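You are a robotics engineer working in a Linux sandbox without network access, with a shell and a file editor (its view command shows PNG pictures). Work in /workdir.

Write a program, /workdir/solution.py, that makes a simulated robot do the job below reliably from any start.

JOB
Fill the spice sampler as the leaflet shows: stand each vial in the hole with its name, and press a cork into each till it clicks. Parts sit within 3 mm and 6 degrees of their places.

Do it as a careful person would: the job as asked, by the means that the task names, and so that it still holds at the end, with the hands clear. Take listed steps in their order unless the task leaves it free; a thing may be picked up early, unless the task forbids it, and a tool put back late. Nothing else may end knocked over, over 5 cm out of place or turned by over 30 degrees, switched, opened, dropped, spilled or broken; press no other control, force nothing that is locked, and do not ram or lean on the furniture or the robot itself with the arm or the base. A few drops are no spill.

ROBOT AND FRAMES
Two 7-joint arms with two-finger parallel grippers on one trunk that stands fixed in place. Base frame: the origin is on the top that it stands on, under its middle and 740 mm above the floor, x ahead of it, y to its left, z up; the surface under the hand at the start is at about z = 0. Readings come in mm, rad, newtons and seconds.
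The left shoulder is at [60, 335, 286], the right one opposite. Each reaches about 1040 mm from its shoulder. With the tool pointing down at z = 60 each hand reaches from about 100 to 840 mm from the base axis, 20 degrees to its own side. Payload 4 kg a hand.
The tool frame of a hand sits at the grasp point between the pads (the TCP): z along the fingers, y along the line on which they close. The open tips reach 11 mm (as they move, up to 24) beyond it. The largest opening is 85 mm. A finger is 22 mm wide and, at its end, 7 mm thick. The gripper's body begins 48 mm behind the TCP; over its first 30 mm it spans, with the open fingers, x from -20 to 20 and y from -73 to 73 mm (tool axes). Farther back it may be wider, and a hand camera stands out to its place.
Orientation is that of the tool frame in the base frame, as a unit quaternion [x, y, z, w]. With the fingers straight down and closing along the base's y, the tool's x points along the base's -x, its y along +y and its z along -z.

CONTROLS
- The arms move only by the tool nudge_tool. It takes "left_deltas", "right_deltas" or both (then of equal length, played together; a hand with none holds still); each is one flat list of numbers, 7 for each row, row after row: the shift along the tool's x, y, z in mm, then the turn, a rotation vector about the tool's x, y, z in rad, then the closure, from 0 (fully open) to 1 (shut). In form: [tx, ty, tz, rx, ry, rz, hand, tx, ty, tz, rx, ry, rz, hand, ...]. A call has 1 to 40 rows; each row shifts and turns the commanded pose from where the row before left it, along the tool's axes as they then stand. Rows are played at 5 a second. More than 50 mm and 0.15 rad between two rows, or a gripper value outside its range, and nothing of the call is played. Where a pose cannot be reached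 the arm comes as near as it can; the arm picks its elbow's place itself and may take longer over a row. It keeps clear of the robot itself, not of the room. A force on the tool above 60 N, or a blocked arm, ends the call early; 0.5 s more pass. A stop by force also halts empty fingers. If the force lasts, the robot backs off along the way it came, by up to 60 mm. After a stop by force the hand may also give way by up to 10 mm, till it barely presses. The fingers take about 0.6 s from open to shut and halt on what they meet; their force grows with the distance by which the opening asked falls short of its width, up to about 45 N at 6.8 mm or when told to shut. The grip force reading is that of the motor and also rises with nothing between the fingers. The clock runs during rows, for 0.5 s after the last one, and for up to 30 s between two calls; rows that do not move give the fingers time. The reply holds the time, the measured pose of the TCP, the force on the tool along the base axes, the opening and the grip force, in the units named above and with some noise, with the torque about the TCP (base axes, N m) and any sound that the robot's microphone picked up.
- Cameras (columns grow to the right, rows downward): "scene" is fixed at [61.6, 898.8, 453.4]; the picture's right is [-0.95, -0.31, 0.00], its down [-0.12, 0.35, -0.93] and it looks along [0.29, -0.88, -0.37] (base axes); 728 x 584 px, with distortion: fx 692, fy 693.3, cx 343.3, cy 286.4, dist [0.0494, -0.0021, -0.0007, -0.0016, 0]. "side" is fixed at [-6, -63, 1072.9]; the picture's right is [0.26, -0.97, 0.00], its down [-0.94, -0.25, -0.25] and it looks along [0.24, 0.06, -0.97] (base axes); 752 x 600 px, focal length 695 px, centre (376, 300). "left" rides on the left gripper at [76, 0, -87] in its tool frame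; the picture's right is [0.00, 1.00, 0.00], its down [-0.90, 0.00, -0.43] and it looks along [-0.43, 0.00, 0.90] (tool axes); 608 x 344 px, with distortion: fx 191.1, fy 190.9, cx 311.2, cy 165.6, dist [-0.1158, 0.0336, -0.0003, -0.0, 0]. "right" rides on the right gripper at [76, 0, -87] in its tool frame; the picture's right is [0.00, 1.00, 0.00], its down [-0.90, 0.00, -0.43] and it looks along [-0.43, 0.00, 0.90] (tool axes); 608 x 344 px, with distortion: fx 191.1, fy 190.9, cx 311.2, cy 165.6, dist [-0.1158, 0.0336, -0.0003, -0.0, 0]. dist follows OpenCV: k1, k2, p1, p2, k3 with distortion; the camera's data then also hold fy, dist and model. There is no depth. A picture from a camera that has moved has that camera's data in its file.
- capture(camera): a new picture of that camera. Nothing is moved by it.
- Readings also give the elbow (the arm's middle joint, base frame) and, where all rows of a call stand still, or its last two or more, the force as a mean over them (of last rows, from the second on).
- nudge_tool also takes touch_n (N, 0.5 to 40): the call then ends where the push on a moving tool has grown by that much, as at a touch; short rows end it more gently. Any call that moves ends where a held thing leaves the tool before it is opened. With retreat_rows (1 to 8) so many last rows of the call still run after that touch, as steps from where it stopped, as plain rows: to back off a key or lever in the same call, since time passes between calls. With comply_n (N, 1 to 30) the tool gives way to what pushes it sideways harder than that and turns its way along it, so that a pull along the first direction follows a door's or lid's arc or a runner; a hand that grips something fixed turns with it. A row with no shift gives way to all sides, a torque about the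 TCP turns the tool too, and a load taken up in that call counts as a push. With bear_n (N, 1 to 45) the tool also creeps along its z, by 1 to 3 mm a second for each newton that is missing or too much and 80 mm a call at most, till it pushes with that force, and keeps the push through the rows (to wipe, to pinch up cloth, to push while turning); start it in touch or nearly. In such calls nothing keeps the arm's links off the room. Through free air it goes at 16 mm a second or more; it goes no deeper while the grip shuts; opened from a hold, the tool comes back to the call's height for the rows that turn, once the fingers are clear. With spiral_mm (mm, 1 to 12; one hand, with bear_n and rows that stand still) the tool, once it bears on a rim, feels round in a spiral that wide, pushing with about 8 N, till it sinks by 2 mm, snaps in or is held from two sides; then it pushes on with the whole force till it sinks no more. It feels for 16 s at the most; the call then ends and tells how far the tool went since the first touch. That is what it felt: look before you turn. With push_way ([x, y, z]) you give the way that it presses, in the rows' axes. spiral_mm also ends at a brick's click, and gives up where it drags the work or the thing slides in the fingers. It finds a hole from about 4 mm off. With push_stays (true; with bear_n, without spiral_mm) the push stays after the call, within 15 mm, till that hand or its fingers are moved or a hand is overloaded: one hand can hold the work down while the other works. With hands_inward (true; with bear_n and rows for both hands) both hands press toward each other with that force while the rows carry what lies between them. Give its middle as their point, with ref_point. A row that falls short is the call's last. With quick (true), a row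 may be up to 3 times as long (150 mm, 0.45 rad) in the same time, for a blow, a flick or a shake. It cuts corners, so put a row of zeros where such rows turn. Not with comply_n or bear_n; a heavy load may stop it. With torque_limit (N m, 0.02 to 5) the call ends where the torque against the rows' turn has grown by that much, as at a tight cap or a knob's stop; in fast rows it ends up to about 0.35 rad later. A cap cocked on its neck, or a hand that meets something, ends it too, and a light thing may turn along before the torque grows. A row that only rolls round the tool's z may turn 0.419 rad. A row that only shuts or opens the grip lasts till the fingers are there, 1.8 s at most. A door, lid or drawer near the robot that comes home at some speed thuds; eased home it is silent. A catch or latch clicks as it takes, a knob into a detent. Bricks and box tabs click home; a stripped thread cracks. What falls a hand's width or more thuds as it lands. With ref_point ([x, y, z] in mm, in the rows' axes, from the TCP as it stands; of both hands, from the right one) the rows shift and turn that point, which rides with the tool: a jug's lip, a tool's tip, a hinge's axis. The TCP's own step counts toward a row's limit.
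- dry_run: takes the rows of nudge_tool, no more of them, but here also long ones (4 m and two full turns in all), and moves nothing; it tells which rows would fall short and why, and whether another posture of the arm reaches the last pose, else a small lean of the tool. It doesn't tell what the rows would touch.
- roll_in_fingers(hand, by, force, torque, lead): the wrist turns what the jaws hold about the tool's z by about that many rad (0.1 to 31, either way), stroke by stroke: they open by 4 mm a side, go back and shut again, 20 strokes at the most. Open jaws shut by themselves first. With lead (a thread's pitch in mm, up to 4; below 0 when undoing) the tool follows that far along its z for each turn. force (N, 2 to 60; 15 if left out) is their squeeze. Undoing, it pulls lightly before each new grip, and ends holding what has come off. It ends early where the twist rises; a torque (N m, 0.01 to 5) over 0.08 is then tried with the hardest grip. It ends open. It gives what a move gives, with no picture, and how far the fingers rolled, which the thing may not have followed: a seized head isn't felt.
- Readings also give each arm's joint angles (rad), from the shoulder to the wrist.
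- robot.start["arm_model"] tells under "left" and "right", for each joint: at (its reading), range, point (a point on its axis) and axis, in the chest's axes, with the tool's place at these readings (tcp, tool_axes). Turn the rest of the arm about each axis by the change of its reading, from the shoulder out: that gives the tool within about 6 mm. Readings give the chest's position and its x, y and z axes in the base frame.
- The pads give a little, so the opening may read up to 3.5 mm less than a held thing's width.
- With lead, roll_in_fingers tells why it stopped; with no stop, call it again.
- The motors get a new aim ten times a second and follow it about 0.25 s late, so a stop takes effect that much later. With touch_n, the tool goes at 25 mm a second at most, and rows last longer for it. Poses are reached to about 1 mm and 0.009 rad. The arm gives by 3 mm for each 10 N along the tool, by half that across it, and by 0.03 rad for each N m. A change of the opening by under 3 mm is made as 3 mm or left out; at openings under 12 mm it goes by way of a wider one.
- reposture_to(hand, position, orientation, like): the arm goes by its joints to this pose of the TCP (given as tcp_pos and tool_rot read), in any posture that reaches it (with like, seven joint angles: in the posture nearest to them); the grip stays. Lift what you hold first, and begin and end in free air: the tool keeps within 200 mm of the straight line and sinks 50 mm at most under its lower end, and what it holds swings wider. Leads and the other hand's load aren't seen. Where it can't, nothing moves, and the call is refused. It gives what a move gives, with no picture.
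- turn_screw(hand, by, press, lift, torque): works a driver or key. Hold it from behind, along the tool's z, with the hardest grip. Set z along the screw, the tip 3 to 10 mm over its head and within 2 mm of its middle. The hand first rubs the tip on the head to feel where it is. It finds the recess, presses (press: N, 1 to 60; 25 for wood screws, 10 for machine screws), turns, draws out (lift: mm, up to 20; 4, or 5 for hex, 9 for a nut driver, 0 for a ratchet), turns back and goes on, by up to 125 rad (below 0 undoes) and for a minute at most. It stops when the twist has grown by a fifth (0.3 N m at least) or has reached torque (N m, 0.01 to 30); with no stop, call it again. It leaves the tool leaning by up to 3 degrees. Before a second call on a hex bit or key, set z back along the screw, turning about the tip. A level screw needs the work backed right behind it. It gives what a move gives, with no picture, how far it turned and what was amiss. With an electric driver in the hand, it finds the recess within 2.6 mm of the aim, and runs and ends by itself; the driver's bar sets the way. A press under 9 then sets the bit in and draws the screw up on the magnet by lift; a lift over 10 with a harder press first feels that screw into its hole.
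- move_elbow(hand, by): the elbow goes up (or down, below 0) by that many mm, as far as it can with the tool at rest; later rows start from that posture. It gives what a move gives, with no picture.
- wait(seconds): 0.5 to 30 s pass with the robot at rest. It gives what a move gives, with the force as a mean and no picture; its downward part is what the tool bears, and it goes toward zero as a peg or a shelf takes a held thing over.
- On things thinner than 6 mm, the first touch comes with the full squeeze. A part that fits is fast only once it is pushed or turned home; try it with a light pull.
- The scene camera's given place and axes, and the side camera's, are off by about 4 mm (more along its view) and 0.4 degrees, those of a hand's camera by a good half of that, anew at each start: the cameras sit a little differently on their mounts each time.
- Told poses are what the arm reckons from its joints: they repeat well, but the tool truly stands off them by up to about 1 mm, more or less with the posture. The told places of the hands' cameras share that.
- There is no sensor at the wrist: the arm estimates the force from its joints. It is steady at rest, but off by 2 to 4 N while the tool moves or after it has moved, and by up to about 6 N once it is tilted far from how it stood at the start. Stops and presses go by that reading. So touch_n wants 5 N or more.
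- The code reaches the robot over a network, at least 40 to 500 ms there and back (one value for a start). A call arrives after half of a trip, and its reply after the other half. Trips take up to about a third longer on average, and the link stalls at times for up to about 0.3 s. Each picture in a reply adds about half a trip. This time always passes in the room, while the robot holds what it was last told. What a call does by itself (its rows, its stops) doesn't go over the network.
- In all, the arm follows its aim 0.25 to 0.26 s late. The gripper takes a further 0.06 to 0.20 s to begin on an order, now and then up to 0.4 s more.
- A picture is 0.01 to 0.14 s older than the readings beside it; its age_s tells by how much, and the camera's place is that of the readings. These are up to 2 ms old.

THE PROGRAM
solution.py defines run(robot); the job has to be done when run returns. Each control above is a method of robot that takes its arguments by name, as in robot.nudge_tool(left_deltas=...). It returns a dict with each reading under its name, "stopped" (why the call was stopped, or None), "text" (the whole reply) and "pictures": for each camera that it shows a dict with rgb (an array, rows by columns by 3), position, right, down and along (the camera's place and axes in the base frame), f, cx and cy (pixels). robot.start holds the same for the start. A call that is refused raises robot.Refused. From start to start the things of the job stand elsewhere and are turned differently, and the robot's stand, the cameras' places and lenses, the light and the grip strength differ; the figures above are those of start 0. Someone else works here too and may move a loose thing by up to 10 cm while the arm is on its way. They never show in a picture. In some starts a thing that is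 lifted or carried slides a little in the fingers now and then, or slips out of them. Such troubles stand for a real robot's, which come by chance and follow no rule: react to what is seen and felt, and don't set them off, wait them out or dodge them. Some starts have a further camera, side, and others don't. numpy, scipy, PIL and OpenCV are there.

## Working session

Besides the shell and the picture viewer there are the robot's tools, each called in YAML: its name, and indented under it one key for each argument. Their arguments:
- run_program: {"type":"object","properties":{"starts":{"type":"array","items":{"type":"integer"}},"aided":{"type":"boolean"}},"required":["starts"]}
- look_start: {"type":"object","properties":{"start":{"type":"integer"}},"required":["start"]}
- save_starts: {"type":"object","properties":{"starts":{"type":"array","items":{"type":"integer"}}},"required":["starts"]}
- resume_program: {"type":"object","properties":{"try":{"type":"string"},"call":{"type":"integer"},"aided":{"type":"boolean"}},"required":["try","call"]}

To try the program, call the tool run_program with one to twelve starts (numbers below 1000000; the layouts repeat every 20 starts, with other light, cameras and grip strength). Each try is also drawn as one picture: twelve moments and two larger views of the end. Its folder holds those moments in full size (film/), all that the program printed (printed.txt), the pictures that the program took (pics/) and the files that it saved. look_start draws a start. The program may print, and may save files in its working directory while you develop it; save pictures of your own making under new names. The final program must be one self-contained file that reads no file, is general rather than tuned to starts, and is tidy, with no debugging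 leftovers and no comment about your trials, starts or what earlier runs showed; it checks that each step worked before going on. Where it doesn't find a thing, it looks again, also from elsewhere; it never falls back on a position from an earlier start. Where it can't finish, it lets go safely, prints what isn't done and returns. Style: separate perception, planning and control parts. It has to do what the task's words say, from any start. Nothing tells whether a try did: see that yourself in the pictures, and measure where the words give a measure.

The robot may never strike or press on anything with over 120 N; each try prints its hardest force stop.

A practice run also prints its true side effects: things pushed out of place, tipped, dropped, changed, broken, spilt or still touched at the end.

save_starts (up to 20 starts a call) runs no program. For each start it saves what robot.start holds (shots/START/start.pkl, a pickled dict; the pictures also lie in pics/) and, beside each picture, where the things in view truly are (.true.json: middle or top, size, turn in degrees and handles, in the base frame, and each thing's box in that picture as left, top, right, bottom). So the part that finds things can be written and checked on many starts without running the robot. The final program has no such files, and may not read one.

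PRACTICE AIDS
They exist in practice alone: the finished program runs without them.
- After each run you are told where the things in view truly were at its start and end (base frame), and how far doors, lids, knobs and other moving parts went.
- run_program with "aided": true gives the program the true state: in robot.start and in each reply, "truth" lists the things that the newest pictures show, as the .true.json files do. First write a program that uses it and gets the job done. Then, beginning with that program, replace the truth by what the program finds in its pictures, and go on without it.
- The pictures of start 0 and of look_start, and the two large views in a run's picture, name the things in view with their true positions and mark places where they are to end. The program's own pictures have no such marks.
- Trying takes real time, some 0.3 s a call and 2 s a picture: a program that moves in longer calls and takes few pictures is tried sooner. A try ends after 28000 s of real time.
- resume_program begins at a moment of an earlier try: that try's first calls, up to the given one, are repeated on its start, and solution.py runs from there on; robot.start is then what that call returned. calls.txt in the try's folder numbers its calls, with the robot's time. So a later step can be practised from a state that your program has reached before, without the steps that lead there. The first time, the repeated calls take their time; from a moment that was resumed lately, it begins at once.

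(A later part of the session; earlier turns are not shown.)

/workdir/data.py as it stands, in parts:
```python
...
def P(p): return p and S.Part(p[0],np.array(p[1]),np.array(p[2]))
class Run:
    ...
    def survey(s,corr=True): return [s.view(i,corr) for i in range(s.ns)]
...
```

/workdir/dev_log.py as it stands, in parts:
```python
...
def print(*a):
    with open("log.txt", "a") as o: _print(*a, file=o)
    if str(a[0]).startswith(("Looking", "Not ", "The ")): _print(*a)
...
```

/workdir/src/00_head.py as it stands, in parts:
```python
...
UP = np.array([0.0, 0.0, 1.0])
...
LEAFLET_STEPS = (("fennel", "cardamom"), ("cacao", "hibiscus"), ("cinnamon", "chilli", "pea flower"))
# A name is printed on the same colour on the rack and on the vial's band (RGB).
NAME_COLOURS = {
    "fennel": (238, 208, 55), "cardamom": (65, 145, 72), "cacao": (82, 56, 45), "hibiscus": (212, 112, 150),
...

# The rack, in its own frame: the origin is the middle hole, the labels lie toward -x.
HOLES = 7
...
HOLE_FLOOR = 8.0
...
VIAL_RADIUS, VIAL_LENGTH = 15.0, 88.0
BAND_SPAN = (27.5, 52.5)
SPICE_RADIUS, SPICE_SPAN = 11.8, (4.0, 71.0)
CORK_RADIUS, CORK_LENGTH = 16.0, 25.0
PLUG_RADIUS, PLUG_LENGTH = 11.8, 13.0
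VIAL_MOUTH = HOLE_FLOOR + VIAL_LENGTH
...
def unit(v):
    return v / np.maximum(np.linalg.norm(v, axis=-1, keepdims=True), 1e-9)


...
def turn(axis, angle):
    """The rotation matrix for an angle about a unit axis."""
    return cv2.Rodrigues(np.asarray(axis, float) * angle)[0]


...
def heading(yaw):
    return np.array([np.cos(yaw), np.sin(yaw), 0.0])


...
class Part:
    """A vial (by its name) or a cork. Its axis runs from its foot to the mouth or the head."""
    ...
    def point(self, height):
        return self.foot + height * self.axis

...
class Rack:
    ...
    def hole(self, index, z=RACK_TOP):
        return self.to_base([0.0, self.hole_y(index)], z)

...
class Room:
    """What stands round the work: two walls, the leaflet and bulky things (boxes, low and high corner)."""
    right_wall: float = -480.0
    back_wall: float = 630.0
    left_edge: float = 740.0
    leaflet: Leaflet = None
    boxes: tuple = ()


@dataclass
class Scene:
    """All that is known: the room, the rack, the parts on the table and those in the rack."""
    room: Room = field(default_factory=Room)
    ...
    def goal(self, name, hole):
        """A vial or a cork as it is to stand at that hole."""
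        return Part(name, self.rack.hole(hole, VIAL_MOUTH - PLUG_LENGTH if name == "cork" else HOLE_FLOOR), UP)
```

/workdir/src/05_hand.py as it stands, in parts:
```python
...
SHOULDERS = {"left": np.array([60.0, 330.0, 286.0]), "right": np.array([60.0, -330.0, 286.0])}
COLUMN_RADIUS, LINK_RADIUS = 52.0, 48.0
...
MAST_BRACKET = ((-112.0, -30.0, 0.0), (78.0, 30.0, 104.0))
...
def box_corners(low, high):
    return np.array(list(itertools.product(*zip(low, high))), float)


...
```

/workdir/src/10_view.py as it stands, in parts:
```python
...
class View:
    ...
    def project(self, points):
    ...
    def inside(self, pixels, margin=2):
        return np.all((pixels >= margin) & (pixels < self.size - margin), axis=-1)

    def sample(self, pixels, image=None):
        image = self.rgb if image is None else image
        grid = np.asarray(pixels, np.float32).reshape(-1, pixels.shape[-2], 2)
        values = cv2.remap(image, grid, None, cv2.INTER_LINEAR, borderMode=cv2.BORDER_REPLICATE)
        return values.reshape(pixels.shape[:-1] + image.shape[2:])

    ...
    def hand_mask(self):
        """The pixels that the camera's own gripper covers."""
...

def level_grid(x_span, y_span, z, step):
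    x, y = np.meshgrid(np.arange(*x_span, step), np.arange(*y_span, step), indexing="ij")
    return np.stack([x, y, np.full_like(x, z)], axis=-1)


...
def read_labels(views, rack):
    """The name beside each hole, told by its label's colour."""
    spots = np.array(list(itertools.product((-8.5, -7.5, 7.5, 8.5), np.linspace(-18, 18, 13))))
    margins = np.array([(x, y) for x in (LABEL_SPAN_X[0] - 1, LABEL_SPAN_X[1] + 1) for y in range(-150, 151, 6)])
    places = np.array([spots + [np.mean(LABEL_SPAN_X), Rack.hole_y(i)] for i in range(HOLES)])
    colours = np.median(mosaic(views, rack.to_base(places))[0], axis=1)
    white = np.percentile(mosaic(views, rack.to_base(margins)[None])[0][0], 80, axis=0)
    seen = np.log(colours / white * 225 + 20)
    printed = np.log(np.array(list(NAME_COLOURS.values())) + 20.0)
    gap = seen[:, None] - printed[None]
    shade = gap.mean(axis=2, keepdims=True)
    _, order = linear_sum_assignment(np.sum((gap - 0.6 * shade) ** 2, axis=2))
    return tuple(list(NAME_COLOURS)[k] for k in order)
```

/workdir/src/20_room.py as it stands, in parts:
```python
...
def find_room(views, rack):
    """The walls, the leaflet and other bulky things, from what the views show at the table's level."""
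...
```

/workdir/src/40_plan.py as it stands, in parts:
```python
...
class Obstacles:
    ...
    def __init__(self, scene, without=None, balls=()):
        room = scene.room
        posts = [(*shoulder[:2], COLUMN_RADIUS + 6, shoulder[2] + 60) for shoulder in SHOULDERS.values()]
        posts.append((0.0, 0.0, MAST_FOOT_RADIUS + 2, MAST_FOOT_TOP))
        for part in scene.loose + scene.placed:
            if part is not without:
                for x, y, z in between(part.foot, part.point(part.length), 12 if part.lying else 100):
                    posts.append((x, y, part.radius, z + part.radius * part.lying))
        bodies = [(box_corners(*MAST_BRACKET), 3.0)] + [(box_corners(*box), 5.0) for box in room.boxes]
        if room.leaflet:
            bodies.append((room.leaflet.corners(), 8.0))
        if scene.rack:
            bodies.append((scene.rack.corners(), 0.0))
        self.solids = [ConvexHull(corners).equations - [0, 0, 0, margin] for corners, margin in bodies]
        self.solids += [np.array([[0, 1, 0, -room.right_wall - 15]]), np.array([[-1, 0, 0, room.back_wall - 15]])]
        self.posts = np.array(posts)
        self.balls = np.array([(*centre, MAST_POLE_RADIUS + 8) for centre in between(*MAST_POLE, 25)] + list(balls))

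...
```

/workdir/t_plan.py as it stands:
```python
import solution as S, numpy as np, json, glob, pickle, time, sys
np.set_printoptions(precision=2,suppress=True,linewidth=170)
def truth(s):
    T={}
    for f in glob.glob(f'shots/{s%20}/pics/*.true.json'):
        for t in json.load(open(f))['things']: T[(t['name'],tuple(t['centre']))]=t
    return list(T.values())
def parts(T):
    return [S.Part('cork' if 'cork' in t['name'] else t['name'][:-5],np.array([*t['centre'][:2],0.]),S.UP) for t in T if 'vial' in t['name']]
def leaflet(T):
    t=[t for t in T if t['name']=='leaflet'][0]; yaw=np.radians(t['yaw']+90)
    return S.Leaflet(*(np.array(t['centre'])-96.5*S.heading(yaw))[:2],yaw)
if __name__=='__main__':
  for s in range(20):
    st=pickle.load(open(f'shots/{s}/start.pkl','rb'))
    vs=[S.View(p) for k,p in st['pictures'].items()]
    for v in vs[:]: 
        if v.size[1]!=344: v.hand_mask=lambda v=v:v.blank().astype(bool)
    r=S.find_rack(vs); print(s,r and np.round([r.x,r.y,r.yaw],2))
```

```bash
cd /workdir; export OMP_NUM_THREADS=1; python3 - <<'E'
import re
p='src/00_head.py'; s=open(p).read()
a=s.index('# A name is printed'); b=s.index('# The rack, in its own frame')
s=s[:a]+'''# Colours as hue (degrees) and saturation, see tint_of. A name is printed on the same colour
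# on the rack and on the vial's band; the spice looks paler through the glass.
NAME_TINTS = {"fennel": (81, 0.90), "cardamom": (143, 0.35), "cacao": (53, 0.30), "hibiscus": (10, 0.40),
              "cinnamon": (65, 0.93), "chilli": (35, 0.75), "pea flower": (-111, 0.55)}
SPICE_TINTS = {"fennel": (84, 0.25), "cardamom": (106, 0.16), "cacao": (53, 0.10), "hibiscus": (20, 0.18),
               "cinnamon": (54, 0.24), "chilli": (41, 0.30), "pea flower": (-99, 0.15)}
CORK_TINT = (65, 0.42)

'''+s[b:]
s=s.replace('''        return Part(name, self.rack.hole(hole, VIAL_MOUTH - PLUG_LENGTH if name == "cork" else HOLE_FLOOR), UP)
''','''        return Part(name, self.rack.hole(hole, VIAL_MOUTH - PLUG_LENGTH if name == "cork" else HOLE_FLOOR), UP)

    def bulky(self):
        """The convex things on the table, each as its corners and how unsure they are."""
        bodies = [(box_corners(*MAST_BRACKET), 3.0)] + [(box_corners(*box), 5.0) for box in self.room.boxes]
        if self.room.leaflet:
            bodies.append((self.room.leaflet.corners(), 8.0))
        if self.rack:
            bodies.append((self.rack.corners(), 0.0))
        return bodies
''')
open(p,'w').write(s)
p='src/40_plan.py'; s=open(p).read()
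a=s.index('        bodies = [(box_corners(*MAST'); b=s.index('        self.solids += ')
s=s[:a]+'''        self.solids = [ConvexHull(corners).equations - [0, 0, 0, margin] for corners, margin in scene.bulky()]
'''+s[b:]
open(p,'w').write(s)
p='src/10_view.py'; s=open(p).read()
s=s.replace('''def level_grid(''','''def tint_of(rgb):
    """Colour apart from brightness, as a complex number: its angle is the hue, its size the saturation."""
    red, green, blue = np.moveaxis(np.log(rgb + 10), -1, 0)
    return (red - green) / np.sqrt(2) + 1j * (red + green - 2 * blue) / np.sqrt(6)


def level_grid(''')
a=s.index('    seen = np.log(colours / white')
s=s[:a]+'''    seen = tint_of(colours) - tint_of(white)
    printed = np.array([size * np.exp(1j * np.radians(hue)) for hue, size in NAME_TINTS.values()])
    gap = np.log(seen[:, None] / printed)
    _, order = linear_sum_assignment((0.3 * gap.real) ** 2 + gap.imag ** 2)
    return tuple(list(NAME_TINTS)[k] for k in order)
'''
open(p,'w').write(s)
E
sed -i 's/NAME_COLOURS/NAME_TINTS/' data.py fake.py t_plan.py t_rack.py
cat > src/30_parts.py <<'E'


# ---- The vials and the corks ---------------------------------------------------------

def likeness(tint, hue, saturation):
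    """How much of each pixel has that colour, the rest being grey (0 to 1)."""
    turned = tint * np.exp(-1j * np.radians(hue)) / saturation
    strength = np.clip(turned.real * 1.25 - 0.1, 0, 1) * np.clip(3.6 - 2 * turned.real, 0, 1)
    spread = 0.035 / saturation + 0.07 * np.abs(turned.real)
    return (strength * np.exp(-0.5 * (turned.imag / spread) ** 2)).astype(np.float32)


class Sight:
    """A view made ready for finding parts: what it can see, and what each pixel looks like."""

    def __init__(self, view, scene):
        self.view = view
        self.hand = view.hand_mask().astype(np.float32)
        columns = [np.array([(*shoulder[:2], z) + COLUMN_RADIUS * heading(a) for a in np.arange(8) * np.pi / 4 for z in (0, 330)])
                   for shoulder in SHOULDERS.values()]
        self.screens = [ConvexHull(corners).equations for corners in columns + [body for body, _ in scene.bulky()]]
        smooth = cv2.GaussianBlur(view.rgb, (0, 0), 0.7)
        table = scene.room.table(15.0).reshape(-1, 3)
        table = table[self.sees(table)]
        grey = np.median(view.sample(view.project(table), smooth), axis=0) if len(table) else np.ones(3)
        self.tint = tint_of(smooth) - tint_of(grey)
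        self.dark = -np.log(smooth.mean(axis=2) + 10)
        self.images = {}

    def sees(self, points):
        """Which of these points are in the picture, with neither the hand nor a bulky thing before them."""
        view = self.view
        pixels = view.project(points)
        seen = view.inside(pixels, 3) & (view.sample(pixels, self.hand) < 0.01)
        seen &= unit(points - view.position) @ view.axes[2] > 0.4
        for planes in self.screens:
            start = planes[:, :3] @ view.position + planes[:, 3]
            fall = (view.position - points) @ planes[:, :3].T + 1e-9
            enters = np.where(fall > 0, start / fall, 0).max(axis=-1)
            seen &= enters >= np.minimum(np.where(fall < 0, start / fall, 1).min(axis=-1), 0.97)
        return seen

    def image(self, surface, name):
        """How much each pixel looks like that surface of a part."""
        if (surface, name) not in self.images:
            if surface == "spice":
                hue, saturation = SPICE_TINTS[name]
                along = np.clip((self.tint * np.exp(-1j * np.radians(hue))).real / saturation, 0, 1.2)
                image = (0.5 * along * min(1, saturation / 0.2) + self.dark).astype(np.float32)
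            else:
                image = likeness(self.tint, *(CORK_TINT if surface == "cork" else NAME_TINTS[name]))
            self.images[surface, name] = image
        return self.images[surface, name]

    def contrast(self, part, shifts, reach):
        """How well the part's outline parts its colours from what lies round it, at each of these shifts.

        Returns the contrast summed along the outline, and the outline's length in pixels."""
        total, length = np.zeros(len(shifts)), 0.0
        for surface, points, outward, weights in self.outlines(part):
            weights = weights * self.sees(points)
            if weights.any():
                pixels = self.view.project(points + shifts[:, None])
                scale = self.view.focal[0] / np.linalg.norm(part.middle - self.view.position)
                step = max(1.3, reach * scale) * outward
                inner, outer = self.view.sample(np.stack([pixels - step, pixels + step]), self.image(surface, part.name))
                total += np.clip(inner - outer, -0.5, 0.5 if surface == "spice" else 1) @ weights
                length += weights.sum() * (0.4 if surface == "spice" else 1)
        return total, length

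    def outlines(self, part):
        """For each surface of the part: points along its outline, their outward directions and lengths."""
        pieces = []
        for surface, radius, span in CORK_PIECES if part.is_cork else VIAL_PIECES:
            corners = cylinder_outline(part, radius, span, self.view.position, solid=surface != "band")
            pixels = self.view.project(corners)
            sides = np.roll(pixels, -1, axis=0) - pixels
            outward = unit(sides[:, ::-1] * (1, -1)) * np.sign(cv2.contourArea(pixels.astype(np.float32), True))
            pieces.append((surface, (corners + np.roll(corners, -1, axis=0)) / 2, outward, np.linalg.norm(sides, axis=1), pixels + sides / 2))
        for piece, other in zip(pieces, pieces[::-1]):
            weights = piece[3]
            if part.is_cork:
                beyond = np.einsum("nmk,mk->nm", piece[4][:, None] - other[4], other[2])
                weights = weights * (beyond.max(axis=1) > 0.3)
            yield *piece[:3], weights


VIAL_PIECES = (("band", VIAL_RADIUS, BAND_SPAN), ("spice", SPICE_RADIUS, SPICE_SPAN))
CORK_PIECES = (("cork", CORK_RADIUS, (PLUG_LENGTH, CORK_LENGTH)), ("cork", PLUG_RADIUS, (0.0, PLUG_LENGTH)))


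def cylinder_outline(part, radius, span, eye, solid):
    """The outline of a stretch of a part as the eye sees it; of a sleeve, that of its near side."""
    height = (eye - part.foot) @ part.axis
    aside = eye - part.point(height)
    front, side = unit(aside), np.cross(part.axis, unit(aside))
    edge = np.arccos(min(1.0, radius / (np.linalg.norm(aside) + 1e-9)))
    arcs = []
    for end, way in zip(span, (-1, 1)):
        face_seen = solid and way * (height - end) > 0
        angles = np.linspace(edge, 2 * np.pi - edge, 17)[::-1] if face_seen else np.linspace(-edge, edge, 13)
        ring = np.outer(np.cos(angles), front) + np.outer(np.sin(angles), side)
        arcs.append((part.point(end) + radius * ring)[::-way])
    count = int((span[1] - span[0]) / 5) + 1
    return np.vstack([arcs[0], np.linspace(arcs[0][-1], arcs[1][0], count + 1)[1:-1],
                      arcs[1], np.linspace(arcs[1][-1], arcs[0][0], count + 1)[1:-1]])


def match(sights, part, shifts, reach):
    """The mean contrast along the part's outline in all sights, at each of these shifts."""
    totals, lengths = zip(*(sight.contrast(part, shifts, reach) for sight in sights))
    return sum(totals) / (sum(lengths) + 25)


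def fit_part(sights, part, steps, ways=np.eye(3)[:2]):
    """Shift the part along these ways, and turn it if it lies, to where it matches best; step by step finer."""
    ticks = np.array(list(itertools.product(range(-2, 3), repeat=len(ways)))) @ ways
    for step in steps:
        turns = (0.0, -0.05 * step, 0.05 * step) if part.lying else (0.0,)
        found = []
        for angle in turns:
            axis = turn(UP, angle) @ part.axis
            turned = replace(part, foot=part.middle - part.length / 2 * axis, axis=axis)
            scores = match(sights, turned, step * ticks, 0.8 * step)
            found.append(replace(turned, foot=turned.foot + step * ticks[scores.argmax()], score=scores.max()))
        part = max(found, key=lambda part: part.score)
    return part
E
python3 - <<'E'
p='/workdir/src/00_head.py'; s=open(p).read()
s=s.replace('''    boxes: tuple = ()
''','''    boxes: tuple = ()

    def table(self, step, z=0.0):
        """A grid of points over the table."""
        return level_grid((0.0, self.back_wall), (self.right_wall, self.left_edge), z, step)
''')
open(p,'w').write(s)
E
sh build.sh
cat > t_fit.py <<'E'
from data import *
import sys,glob,time
from t_plan import leaflet
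def tpart(t):
    return S.Part('cork' if 'cork' in t['name'] else t['name'][:-5],np.array([*t['centre'][:2],t['foot_top_z'][0]],float),S.UP)
if __name__=='__main__':
  res={}
  rng=np.random.default_rng(0)
  for d in sorted(glob.glob('runs/00[78]_*')):
    r=Run(d); vs=r.survey(); sc=S.Scene(S.find_room(vs,r.rack),r.rack)
    print(d,S.read_labels(vs,r.rack)==tuple(S.NAME_TINTS))
    for i,l in enumerate(r.L):
        if l['tag']!='check_place': continue
        v=r.view(i); p=P(l['part']); T=[tpart(t) for t in v.truth if 'vial' in t['name']]
        T=[t for t in T if t.name==p.name and np.linalg.norm(t.foot-p.foot)<6]
        s=S.Sight(v,sc); p.foot[:2]+=rng.normal(0,2,2)
        f=S.fit_part([s],p,(4,2,1,.5,.25,.125))
        if not T: print('absent',f.score); continue
        e=(f.foot-T[0].foot)@np.array(l['axes'])
        res.setdefault((p.name,l['pos'][2]>120),[]).append([e[0],e[1],f.score])
        if np.hypot(e[0],e[1])>2 or f.score<.3: print('  ',i,p.name,e,f.score)
  for k in sorted(res): a=np.array(res[k]); print(k,len(a),a.mean(0),a.std(0),a[:,2].min())
E
time python3 t_fit.py
```

```text
runs/007_start0 True
   20 cardamom [-1.91  0.9   0.52] 0.4569556700097979
   31 cinnamon [-0.74  0.84  0.  ] 0.28546871143699326
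runs/007_start8 True
   15 fennel [-2.37 -0.48  1.37] 0.4972181377888299
   16 fennel [-3.45 -0.5   1.99] 0.48539435031047856
   28 fennel [-2.72 -0.56  1.58] 0.48643437211319
   43 cinnamon [-2.34  0.39  1.34] 0.5439559140806111
   44 cinnamon [-3.56  0.66  2.04] 0.5417774069748001
   51 pea flower [-1.59  0.36  0.  ] 0.28052867259451514
   72 cork [ 0.34  0.95 -0.1 ] 0.27777390531659735
runs/008_start1 True
   36 chilli [ 1.38 -1.64  0.  ] 0.49324671488256616
   59 cork [ 2.18 -0.01  0.01] 0.3689719238895948
   63 cork [ 3.33 -0.53  0.01] 0.22055212473342634
   71 cork [ 2.19  0.56 -0.01] 0.42282696142646425
runs/008_start11 True
   40 pea flower [0.4  2.53 0.  ] 0.38689633908383586
   44 cork [-1.52  1.9  -0.01] 0.3593066851202637
   47 cork [0.33 2.27 0.  ] 0.4955700687189863
   48 cork [0.28 2.51 0.  ] 0.3900134148155861
   51 cork [ 0.01  2.37 -0.  ] 0.5252917155258706
   52 cork [ 0.73  2.46 -0.  ] 0.42047314607745584
   60 cork [0.62 2.32 0.  ] 0.4152629498198686
runs/008_start14 True
   19 cardamom [-0.32  1.39  0.  ] 0.2855772061710306
   20 cardamom [-0.22  1.85  0.  ] 0.2807152460738221
   28 hibiscus [-1.92  1.21  0.5 ] 0.547670428604092
   35 chilli [0.11 0.1  0.03] 0.25288931651812935
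   60 cork [ 1.99  0.45 -0.  ] 0.4520806443819109
runs/008_start16 True
runs/008_start18 True
   15 fennel [-2.03 -0.1   0.01] 0.39646719921772344
   31 cinnamon [-2.4   0.14  0.01] 0.21443637777616525
   32 cinnamon [-1.56  0.45  0.01] 0.28123558094041445
   36 chilli [-2.15  0.25  0.58] 0.5330089007050149
runs/008_start2 True
   15 fennel [ 0.84 -0.56  0.  ] 0.23343032043836914
   16 fennel [ 0.16  0.11 -0.  ] 0.2855762642251378
   31 cinnamon [-1.65 -2.36  0.01] 0.3339381860828084
   32 cinnamon [-0.81 -1.97  0.  ] 0.38666661005382463
   35 chilli [-0.62 -1.7  -0.17] 0.2390231577948716
absent 0.0
runs/008_start3 True
   15 fennel [-0.76  0.14  0.  ] 0.2805422494786025
   19 cardamom [-0.81 -0.4   0.  ] 0.25801562948245516
   20 cardamom [-0.97  0.32  0.01] 0.23003988022144434
absent 0.0
runs/008_start4 True
   31 cinnamon [-1.97 -0.13  0.01] 0.2538172736182894
   32 cinnamon [-1.12 -0.83  0.01] 0.27515592484729673
   44 cork [ 2.91  0.78 -0.  ] 0.38084792177374466
runs/008_start5 True
   44 cork [ 2.13  0.27 -0.01] 0.46379036319897976
absent 0.0
   63 cork [ 1.12  1.79 -0.  ] 0.4116663351031482
   71 cork [-3.37 -0.6   3.39] 0.49860319204476394
runs/008_start6 True
   19 cardamom [-0.06 -0.28  0.  ] 0.24198793910185962
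   20 cardamom [-0.12 -0.4   0.  ] 0.29405642242343355
   43 cork [0.16 0.37 0.  ] 0.29969985448689673
   44 cork [-0.09  0.52  0.  ] 0.28186012021097095
   48 cork [ 0.61  0.85 -0.  ] 0.23756521349250245
runs/008_start7 True
   59 cork [ 2.32 -0.1  -1.32] 0.5077419588058788
runs/008_start9 True
   15 fennel [-2.27 -0.74  0.  ] 0.4401984214463864
   16 fennel [-1.98 -0.45  0.  ] 0.47072447508966053
   28 hibiscus [ 0.13 -0.03 -0.  ] 0.2940966566483848
   31 cinnamon [0.33 1.01 0.09] 0.189883543682487
   64 cork [ 2.12 -0.26  0.  ] 0.4109016243377739
('cacao', False) 14 [-0.55 -0.08  0.42] [0.62 0.77 0.03] 0.36605571713319895
('cacao', True) 14 [-0.29 -0.26  0.4 ] [0.67 0.62 0.04] 0.35178183024035325
('cardamom', False) 14 [-0.64  0.38  0.36] [0.67 0.71 0.07] 0.23003988022144434
('cardamom', True) 14 [-0.37  0.13  0.35] [0.56 0.7  0.06] 0.24198793910185962
('chilli', False) 14 [-0.68 -0.12  0.48] [0.86 0.83 0.05] 0.40170248654248986
('chilli', True) 14 [-0.63 -0.2   0.42] [0.84 0.95 0.09] 0.2390231577948716
('cinnamon', False) 14 [-0.77 -0.24  0.39] [1.05 0.8  0.07] 0.27515592484729673
('cinnamon', True) 14 [-0.88 -0.15  0.35] [0.9  0.89 0.09] 0.189883543682487
('cork', False) 93 [0.77 0.23 0.41] [1.03 0.69 0.06] 0.22055212473342634
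('cork', True) 96 [0.12 0.02 0.5 ] [0.68 0.71 0.05] 0.29969985448689673
('fennel', False) 15 [-0.91  0.04  0.43] [1.12 0.59 0.07] 0.2855762642251378
('fennel', True) 15 [-0.72 -0.04  0.4 ] [0.98 0.59 0.08] 0.23343032043836914
('hibiscus', False) 14 [-0.72  0.13  0.43] [0.71 0.57 0.06] 0.2940966566483848
('hibiscus', True) 14 [-0.63  0.1   0.43] [0.65 0.55 0.06] 0.3185991008954425
('pea flower', False) 14 [-0.76  0.21  0.43] [0.66 0.96 0.03] 0.38481084394107734
('pea flower', True) 14 [-0.71  0.11  0.4 ] [0.65 0.78 0.05] 0.28052867259451514
real	0m18.280s
user	0m17.847s
sys	0m0.287s
```

```bash
cd /workdir; export OMP_NUM_THREADS=1; cat > viz.py <<'E'
from data import *
def tpart(t):
    return S.Part('cork' if 'cork' in t['name'] else t['name'][:-5],np.array([*t['centre'][:2],t['foot_top_z'][0]],float),S.UP)
def crop(s,parts,R=45,Z=3,gain=None,img=None,txt=''):
    v=s.view; c=np.round(v.project(parts[0].middle)).astype(int); o=c-R
    src=v.rgb if img is None else np.dstack([img]*3)
    im=cv2.warpAffine(src,np.array([[Z,0,-o[0]*Z+(Z-1)/2],[0,Z,-o[1]*Z+(Z-1)/2]],float),(2*R*Z,2*R*Z),flags=cv2.INTER_CUBIC)
    if img is None: im=im*(gain or 150/np.percentile(im.mean(2),85))
    im=np.ascontiguousarray(np.clip(im,0,255).astype(np.uint8))
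    for p,col in zip(parts,[(255,0,255),(0,255,255),(255,255,0)]):
        for surf,pts,n,w in s.outlines(p):
            for q,ww,ok in zip(v.project(pts),w,s.sees(pts)):
                if ww>0 and ok:
                    x,y=np.round((q-o)*Z+(Z-1)/2).astype(int); cv2.rectangle(im,(x,y),(x+1,y+1),col,-1)
    cv2.putText(im,txt,(2,12),0,0.45,(255,255,255),1)
    return im
def sheet(ims,cols,out='v/a.png'):
    ims=list(ims)
    while len(ims)%cols: ims.append(ims[0]*0)
    cv2.imwrite(out,np.vstack([np.hstack(ims[i:i+cols]) for i in range(0,len(ims),cols)])[...,::-1])
E
python3 - <<'E'
from viz import *
ims=[]
for d,ids in (('007_start8',(16,44,72)),('008_start1',(59,63)),('008_start11',(48,52,40)),('008_start2',(15,32)),('008_start4',(44,)),('008_start5',(71,)),('008_start9',(16,31)),('008_start3',(20,))):
    r=Run('runs/'+d); vs=r.survey(); sc=S.Scene(S.find_room(vs,r.rack),r.rack); print(d,r.corr)
    for i in ids:
        l=r.L[i]; v=r.view(i); p=P(l['part']); s=S.Sight(v,sc); f=S.fit_part([s],p,(4,2,1,.5,.25,.125))
        ims+=[crop(s,[f],txt=f'{d[4:]} {i} {l["hand"]}'),crop(s,[f],img=s.image('cork' if p.is_cork else 'band',p.name)*200)]
sheet(ims,6)
E
```

```text
007_start8 {'left': array([ 0.36,  0.3 , -2.18, -3.01,  5.76,  4.16]), 'right': array([ 0.06, -0.97,  0.66, -4.26,  0.98,  1.85])}
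008_start1 {'left': array([-0.35,  2.59, -1.57, -5.92,  1.55,  4.88]), 'right': array([-2.18,  0.62,  7.05, -3.04, -0.4 ,  0.33])}
008_start11 {'left': array([ 0.85,  0.3 , -2.82, -2.76, -1.09, -3.34]), 'right': array([-0.71, -2.46, -0.46, -4.38, -0.83,  0.76])}
008_start2 {'left': array([-1.02,  0.96, -2.88, -7.35, -1.19,  1.81]), 'right': array([ 3.06, -0.09, -1.38, -6.39,  3.01, -2.02])}
008_start4 {'left': array([ 1.19, -0.37, -1.21, -4.15, -1.87, -7.06]), 'right': array([ 0.27, -1.08,  0.93, -7.58, -0.4 , -3.83])}
008_start5 {'left': array([ 3.16,  3.  ,  0.06, -7.32, -1.11,  4.77]), 'right': array([ 0.67, -3.86, -4.65, -7.7 ,  3.85,  0.  ])}
008_start9 {'left': array([ 0.47,  1.75, -2.23, -0.67, -0.56,  0.45]), 'right': array([ 0.42, -0.15, -3.52, -4.33,  0.73, -2.31])}
008_start3 {'left': array([-3.23,  0.98, -1.55, -5.72,  4.35, -0.63]), 'right': array([-0.33,  2.44,  2.33, -5.64,  0.41, -0.11])}
```

View /workdir/v/a.png

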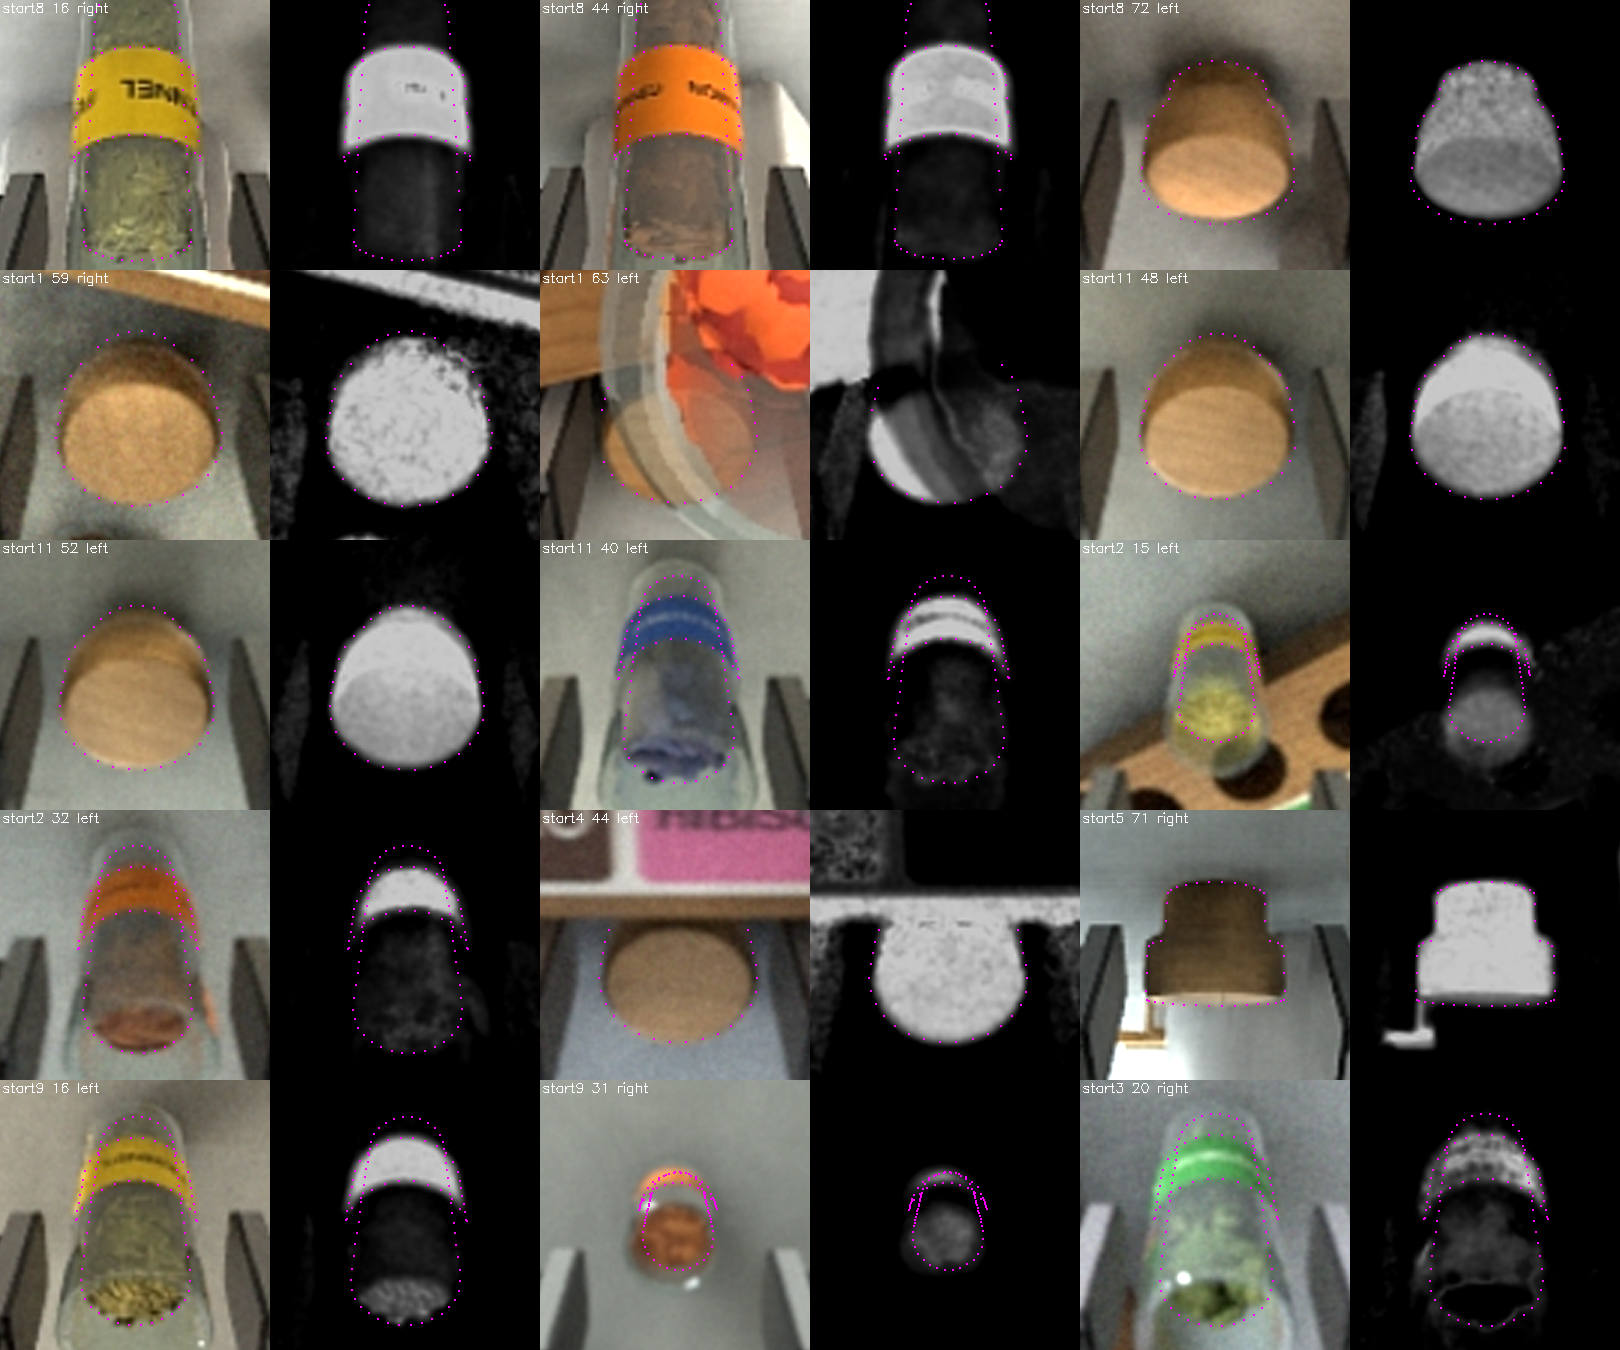

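```bash
cd /workdir; export OMP_NUM_THREADS=1; cat > t_cal.py <<'E'
from viz import *
import sys
for d in sys.argv[1:]:
    r=Run(d); vs=r.survey(); sc=S.Scene(S.find_room(vs,r.rack),r.rack); print(d,r.corr)
    rows=[]
    for i,l in enumerate(r.L):
        if l['tag']!='pick': continue
        out=[]
        for k in (i-2,i-1,i):
            m=r.L[k]; v=r.view(k); p=P(m['part']); T=[tpart(t) for t in v.truth if 'vial' in t['name']]
            T=[t for t in T if t.name==p.name and np.linalg.norm(t.foot-p.foot)<6][0]
            f=S.fit_part([S.Sight(v,sc)],p,(2,1,.5,.25,.125)); A=np.array(m['axes'])
            out+=list(((f.foot-T.foot)@A)[:2])
        print('  ',l['hand'][0],'%-10s'%p.name,'yaw %4.0f pitch %3.0f'%(np.degrees(np.arctan2(-A[0,1],A[1,1])),np.degrees(np.arctan2(A[2,0],-A[2,2]))),np.array(out),'fit y %.2f true y %.2f'%((f.foot-l['pos'])@A[:,1],(T.foot-l['pos'])@A[:,1]))
E
python3 t_cal.py runs/008_start11 runs/008_start2 runs/007_start8
```

```text
runs/008_start11 {'left': array([ 0.85,  0.3 , -2.82, -2.76, -1.09, -3.34]), 'right': array([-0.71, -2.46, -0.46, -4.38, -0.83,  0.76])}
   l fennel     yaw -180 pitch -15 [-0.84  0.25 -1.32  0.38 -0.6  -0.  ] fit y -0.61 true y -0.61
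   r cardamom   yaw -120 pitch   0 [-0.36 -0.37 -0.82  0.33 -1.32 -0.54] fit y -0.66 true y -0.12
   l cacao      yaw  165 pitch   0 [-0.47  0.65 -0.46  1.16 -0.9   0.5 ] fit y 0.70 true y 0.20
   r hibiscus   yaw  120 pitch -15 [-1.5  -0.32 -1.33 -0.37 -1.39 -0.26] fit y -0.11 true y 0.16
   r cinnamon   yaw  -75 pitch   0 [-0.08 -0.67 -0.57 -0.28 -0.6  -0.16] fit y -0.61 true y -0.46
   l chilli     yaw  135 pitch  -0 [-0.18  0.35 -0.18  0.53 -0.35  0.88] fit y 0.70 true y -0.18
   l pea flower yaw  120 pitch   0 [0.44 1.99 0.41 2.54 0.17 1.97] fit y 2.08 true y 0.11
   l cork       yaw  180 pitch   0 [-1.25  1.38 -1.5   1.88 -1.87  3.13] fit y 1.73 true y -1.40
   l cork       yaw  135 pitch  -0 [0.27 2.21 0.27 2.56 1.24 3.  ] fit y 2.06 true y -0.94
   l cork       yaw  120 pitch   0 [0.13 2.53 0.75 2.45 0.77 2.9 ] fit y 1.86 true y -1.05
   r cork       yaw -135 pitch   0 [-0.09 -1.15  0.71 -0.35  0.8  -0.09] fit y -0.02 true y 0.07
   l cork       yaw  120 pitch   0 [-0.01  2.02  0.64  2.39 -0.08  3.13] fit y 2.02 true y -1.11
   r cork       yaw -135 pitch   0 [-0.36 -1.06  0.8  -0.27  0.62  0.62] fit y 0.66 true y 0.05
   r cork       yaw  -90 pitch  -0 [ 0.75 -0.87  0.75 -0.75  1.25 -0.75] fit y -0.50 true y 0.25
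runs/008_start2 {'left': array([-1.02,  0.96, -2.88, -7.35, -1.19,  1.81]), 'right': array([ 3.06, -0.09, -1.38, -6.39,  3.01, -2.02])}
   l fennel     yaw  150 pitch   0 [ 0.91 -0.68  0.23  0.15  0.17  0.05] fit y 0.67 true y 0.62
   l cardamom   yaw  120 pitch   0 [ 0.17 -1.05 -0.01 -0.73 -0.25 -0.57] fit y 0.10 true y 0.68
   l cacao      yaw  120 pitch   0 [-0.11 -1.07 -0.12 -0.79 -0.21 -1.13] fit y -0.62 true y 0.52
   r hibiscus   yaw  -90 pitch   0 [-0.5   0.5  -0.87  0.38 -1.    0.25] fit y 0.25 true y 0.00
   l cinnamon   yaw  105 pitch   0 [-1.61 -2.65 -0.74 -2.02 -0.7  -2.65] fit y -1.31 true y 1.34
   l chilli     yaw   75 pitch  15 [-0.58 -1.78 -1.07 -1.25 -0.9  -1.56] fit y -1.00 true y 0.56
   l pea flower yaw  120 pitch  -0 [-0.8  -0.61 -0.6  -1.21 -0.32 -1.2 ] fit y -1.11 true y 0.09
   l cork       yaw  165 pitch   0 [ 1.05 -0.41  1.12 -0.17  1.1   0.74] fit y 0.66 true y -0.08
   r cork       yaw -180 pitch  -0 [ 0.38 -0.12  1.63 -0.25  1.62  0.75] fit y 0.79 true y 0.04
   r cork       yaw -135 pitch  -0 [ 0.09 -0.27  0.88  0.    0.97  0.27] fit y 0.42 true y 0.15
   l cork       yaw  120 pitch  -0 [ 0.97 -1.17  1.09 -0.38  1.69 -0.17] fit y 0.50 true y 0.67
   r cork       yaw -135 pitch   0 [-1.06  0.7   0.18  0.53  0.35  0.71] fit y 0.60 true y -0.11
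   r cork       yaw -135 pitch  -0 [-0.17  0.71  0.97  0.79  0.88  0.53] fit y 1.13 true y 0.60
   r cork       yaw -135 pitch  -0 [0.27 0.44 1.06 0.53 1.33 0.44] fit y 0.97 true y 0.53
runs/007_start8 {'left': array([ 0.36,  0.3 , -2.18, -3.01,  5.76,  4.16]), 'right': array([ 0.06, -0.97,  0.66, -4.26,  0.98,  1.85])}
   r fennel     yaw  150 pitch -30 [-2.5  -0.51 -3.38 -0.47 -3.55 -0.07] fit y -0.28 true y -0.21
   r fennel     yaw  150 pitch -30 [-1.81 -0.39 -2.79 -0.61 -3.15 -0.04] fit y -0.20 true y -0.15
   l cardamom   yaw  150 pitch  -0 [ 0.19  0.32 -0.43  0.25 -1.56 -0.69] fit y -0.93 true y -0.25
   r cacao      yaw  150 pitch  -0 [ 0.31 -0.47 -0.14 -0.5  -0.23 -0.15] fit y -0.77 true y -0.61
   r hibiscus   yaw -105 pitch   0 [-0.46 -0.27 -0.52  0.01 -0.49 -0.39] fit y -0.38 true y 0.01
   r cinnamon   yaw   60 pitch -30 [-2.31  0.38 -3.56  0.63 -3.62  0.52] fit y 0.42 true y -0.10
   l chilli     yaw  165 pitch -30 [-0.59 -1.11 -1.25 -1.04 -1.6  -0.79] fit y -0.46 true y 0.33
   l pea flower yaw   90 pitch  -0 [-1.5   0.25 -1.62  0.25 -1.37  0.25] fit y 0.95 true y 0.70
   l cork       yaw  165 pitch  -0 [-0.35  0.61 -1.09  0.29 -1.26  1.11] fit y 0.40 true y -0.72
   l cork       yaw  135 pitch  -0 [-0.35  0.18  0.27  0.26  1.24 -0.01] fit y 0.32 true y 0.33
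   l cork       yaw  165 pitch  -0 [-0.3   0.34  0.22  0.33  0.65  0.99] fit y 0.26 true y -0.73
   r cork       yaw -135 pitch  -0 [-0.09  0.09  1.41  0.18  1.24  0.35] fit y 0.24 true y -0.12
   l cork       yaw   90 pitch -15 [ 0.59  1.38  0.24  0.87  0.6  -0.38] fit y 0.38 true y 0.75
   r cork       yaw -120 pitch -15 [-0.03 -0.56 -0.35 -0.37 -1.3  -0.09] fit y -0.33 true y -0.24
   r cork       yaw -135 pitch  -0 [0.71 0.7  1.77 0.7  1.95 1.23] fit y 0.50 true y -0.73
```

```bash
cd /workdir; export OMP_NUM_THREADS=1; python3 - <<'E'
from viz import *
r=Run('runs/008_start11'); ims=[]
for i,l in enumerate(r.L):
    if l['tag']=='pick' and l['hand']=='left':
        v=r.view(i); A=np.array(l['axes'])
        print(i,l['width'],(v.told_position-l['pos'])@A,(v.told_axes@A).round(4).ravel().tolist(),v.project(np.array([l['pos']])))
        im=cv2.resize(np.clip(v.rgb[120:260,250:370]*1.6,0,255).astype(np.uint8),None,fx=4,fy=4,interpolation=cv2.INTER_CUBIC)
        for z in (0,30):
            q=(v.project(l['pos']+A@[0,0,z])-[250,120])*4+1.5; cv2.drawMarker(im,tuple(int(x) for x in q),(255,0,255),0,14)
        ims.append(im)
sheet(ims,4)
E
```

```text
17 30.0 [ 75.15  -0.33 -84.61] [0.0004, 1.0, 0.0001, -0.9017, 0.0004, -0.4324, -0.4324, 0.0001, 0.9017] [[310.32 217.38]]
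25 30.0 [ 74.89   0.1  -85.37] [-0.0004, 1.0, 0.0016, -0.902, 0.0004, -0.4318, -0.4318, -0.0016, 0.902] [[309.91 216.33]]
37 29.6 [ 75.02   0.49 -85.06] [0.0012, 1.0, -0.0018, -0.9021, 0.0003, -0.4316, -0.4315, 0.0022, 0.9021] [[308.55 216.89]]
41 30.0 [ 75.42   0.68 -85.46] [0.0009, 0.9999, -0.001, -0.9022, 0.0004, -0.4315, -0.4315, 0.0013, 0.9022] [[308.42 216.96]]
45 31.6 [ 74.68  -0.15 -85.11] [0.0005, 1.0, -0.0006, -0.9018, 0.0002, -0.4322, -0.4322, 0.0008, 0.9018] [[309.9  216.25]]
49 31.2 [ 74.94   0.45 -85.04] [0.0005, 1.0, -0.0023, -0.9024, -0.0006, -0.4309, -0.4309, 0.0022, 0.9024] [[308.63 216.93]]
53 31.6 [ 75.21   0.43 -85.47] [-0.0007, 1.0001, -0.0031, -0.9026, -0.0019, -0.4305, -0.4305, 0.0024, 0.9026] [[308.73 216.91]]
61 31.6 [ 75.31   0.98 -85.02] [-0.0002, 0.9999, -0.0013, -0.902, -0.0008, -0.4318, -0.4317, 0.0011, 0.9021] [[307.98 217.24]]
```

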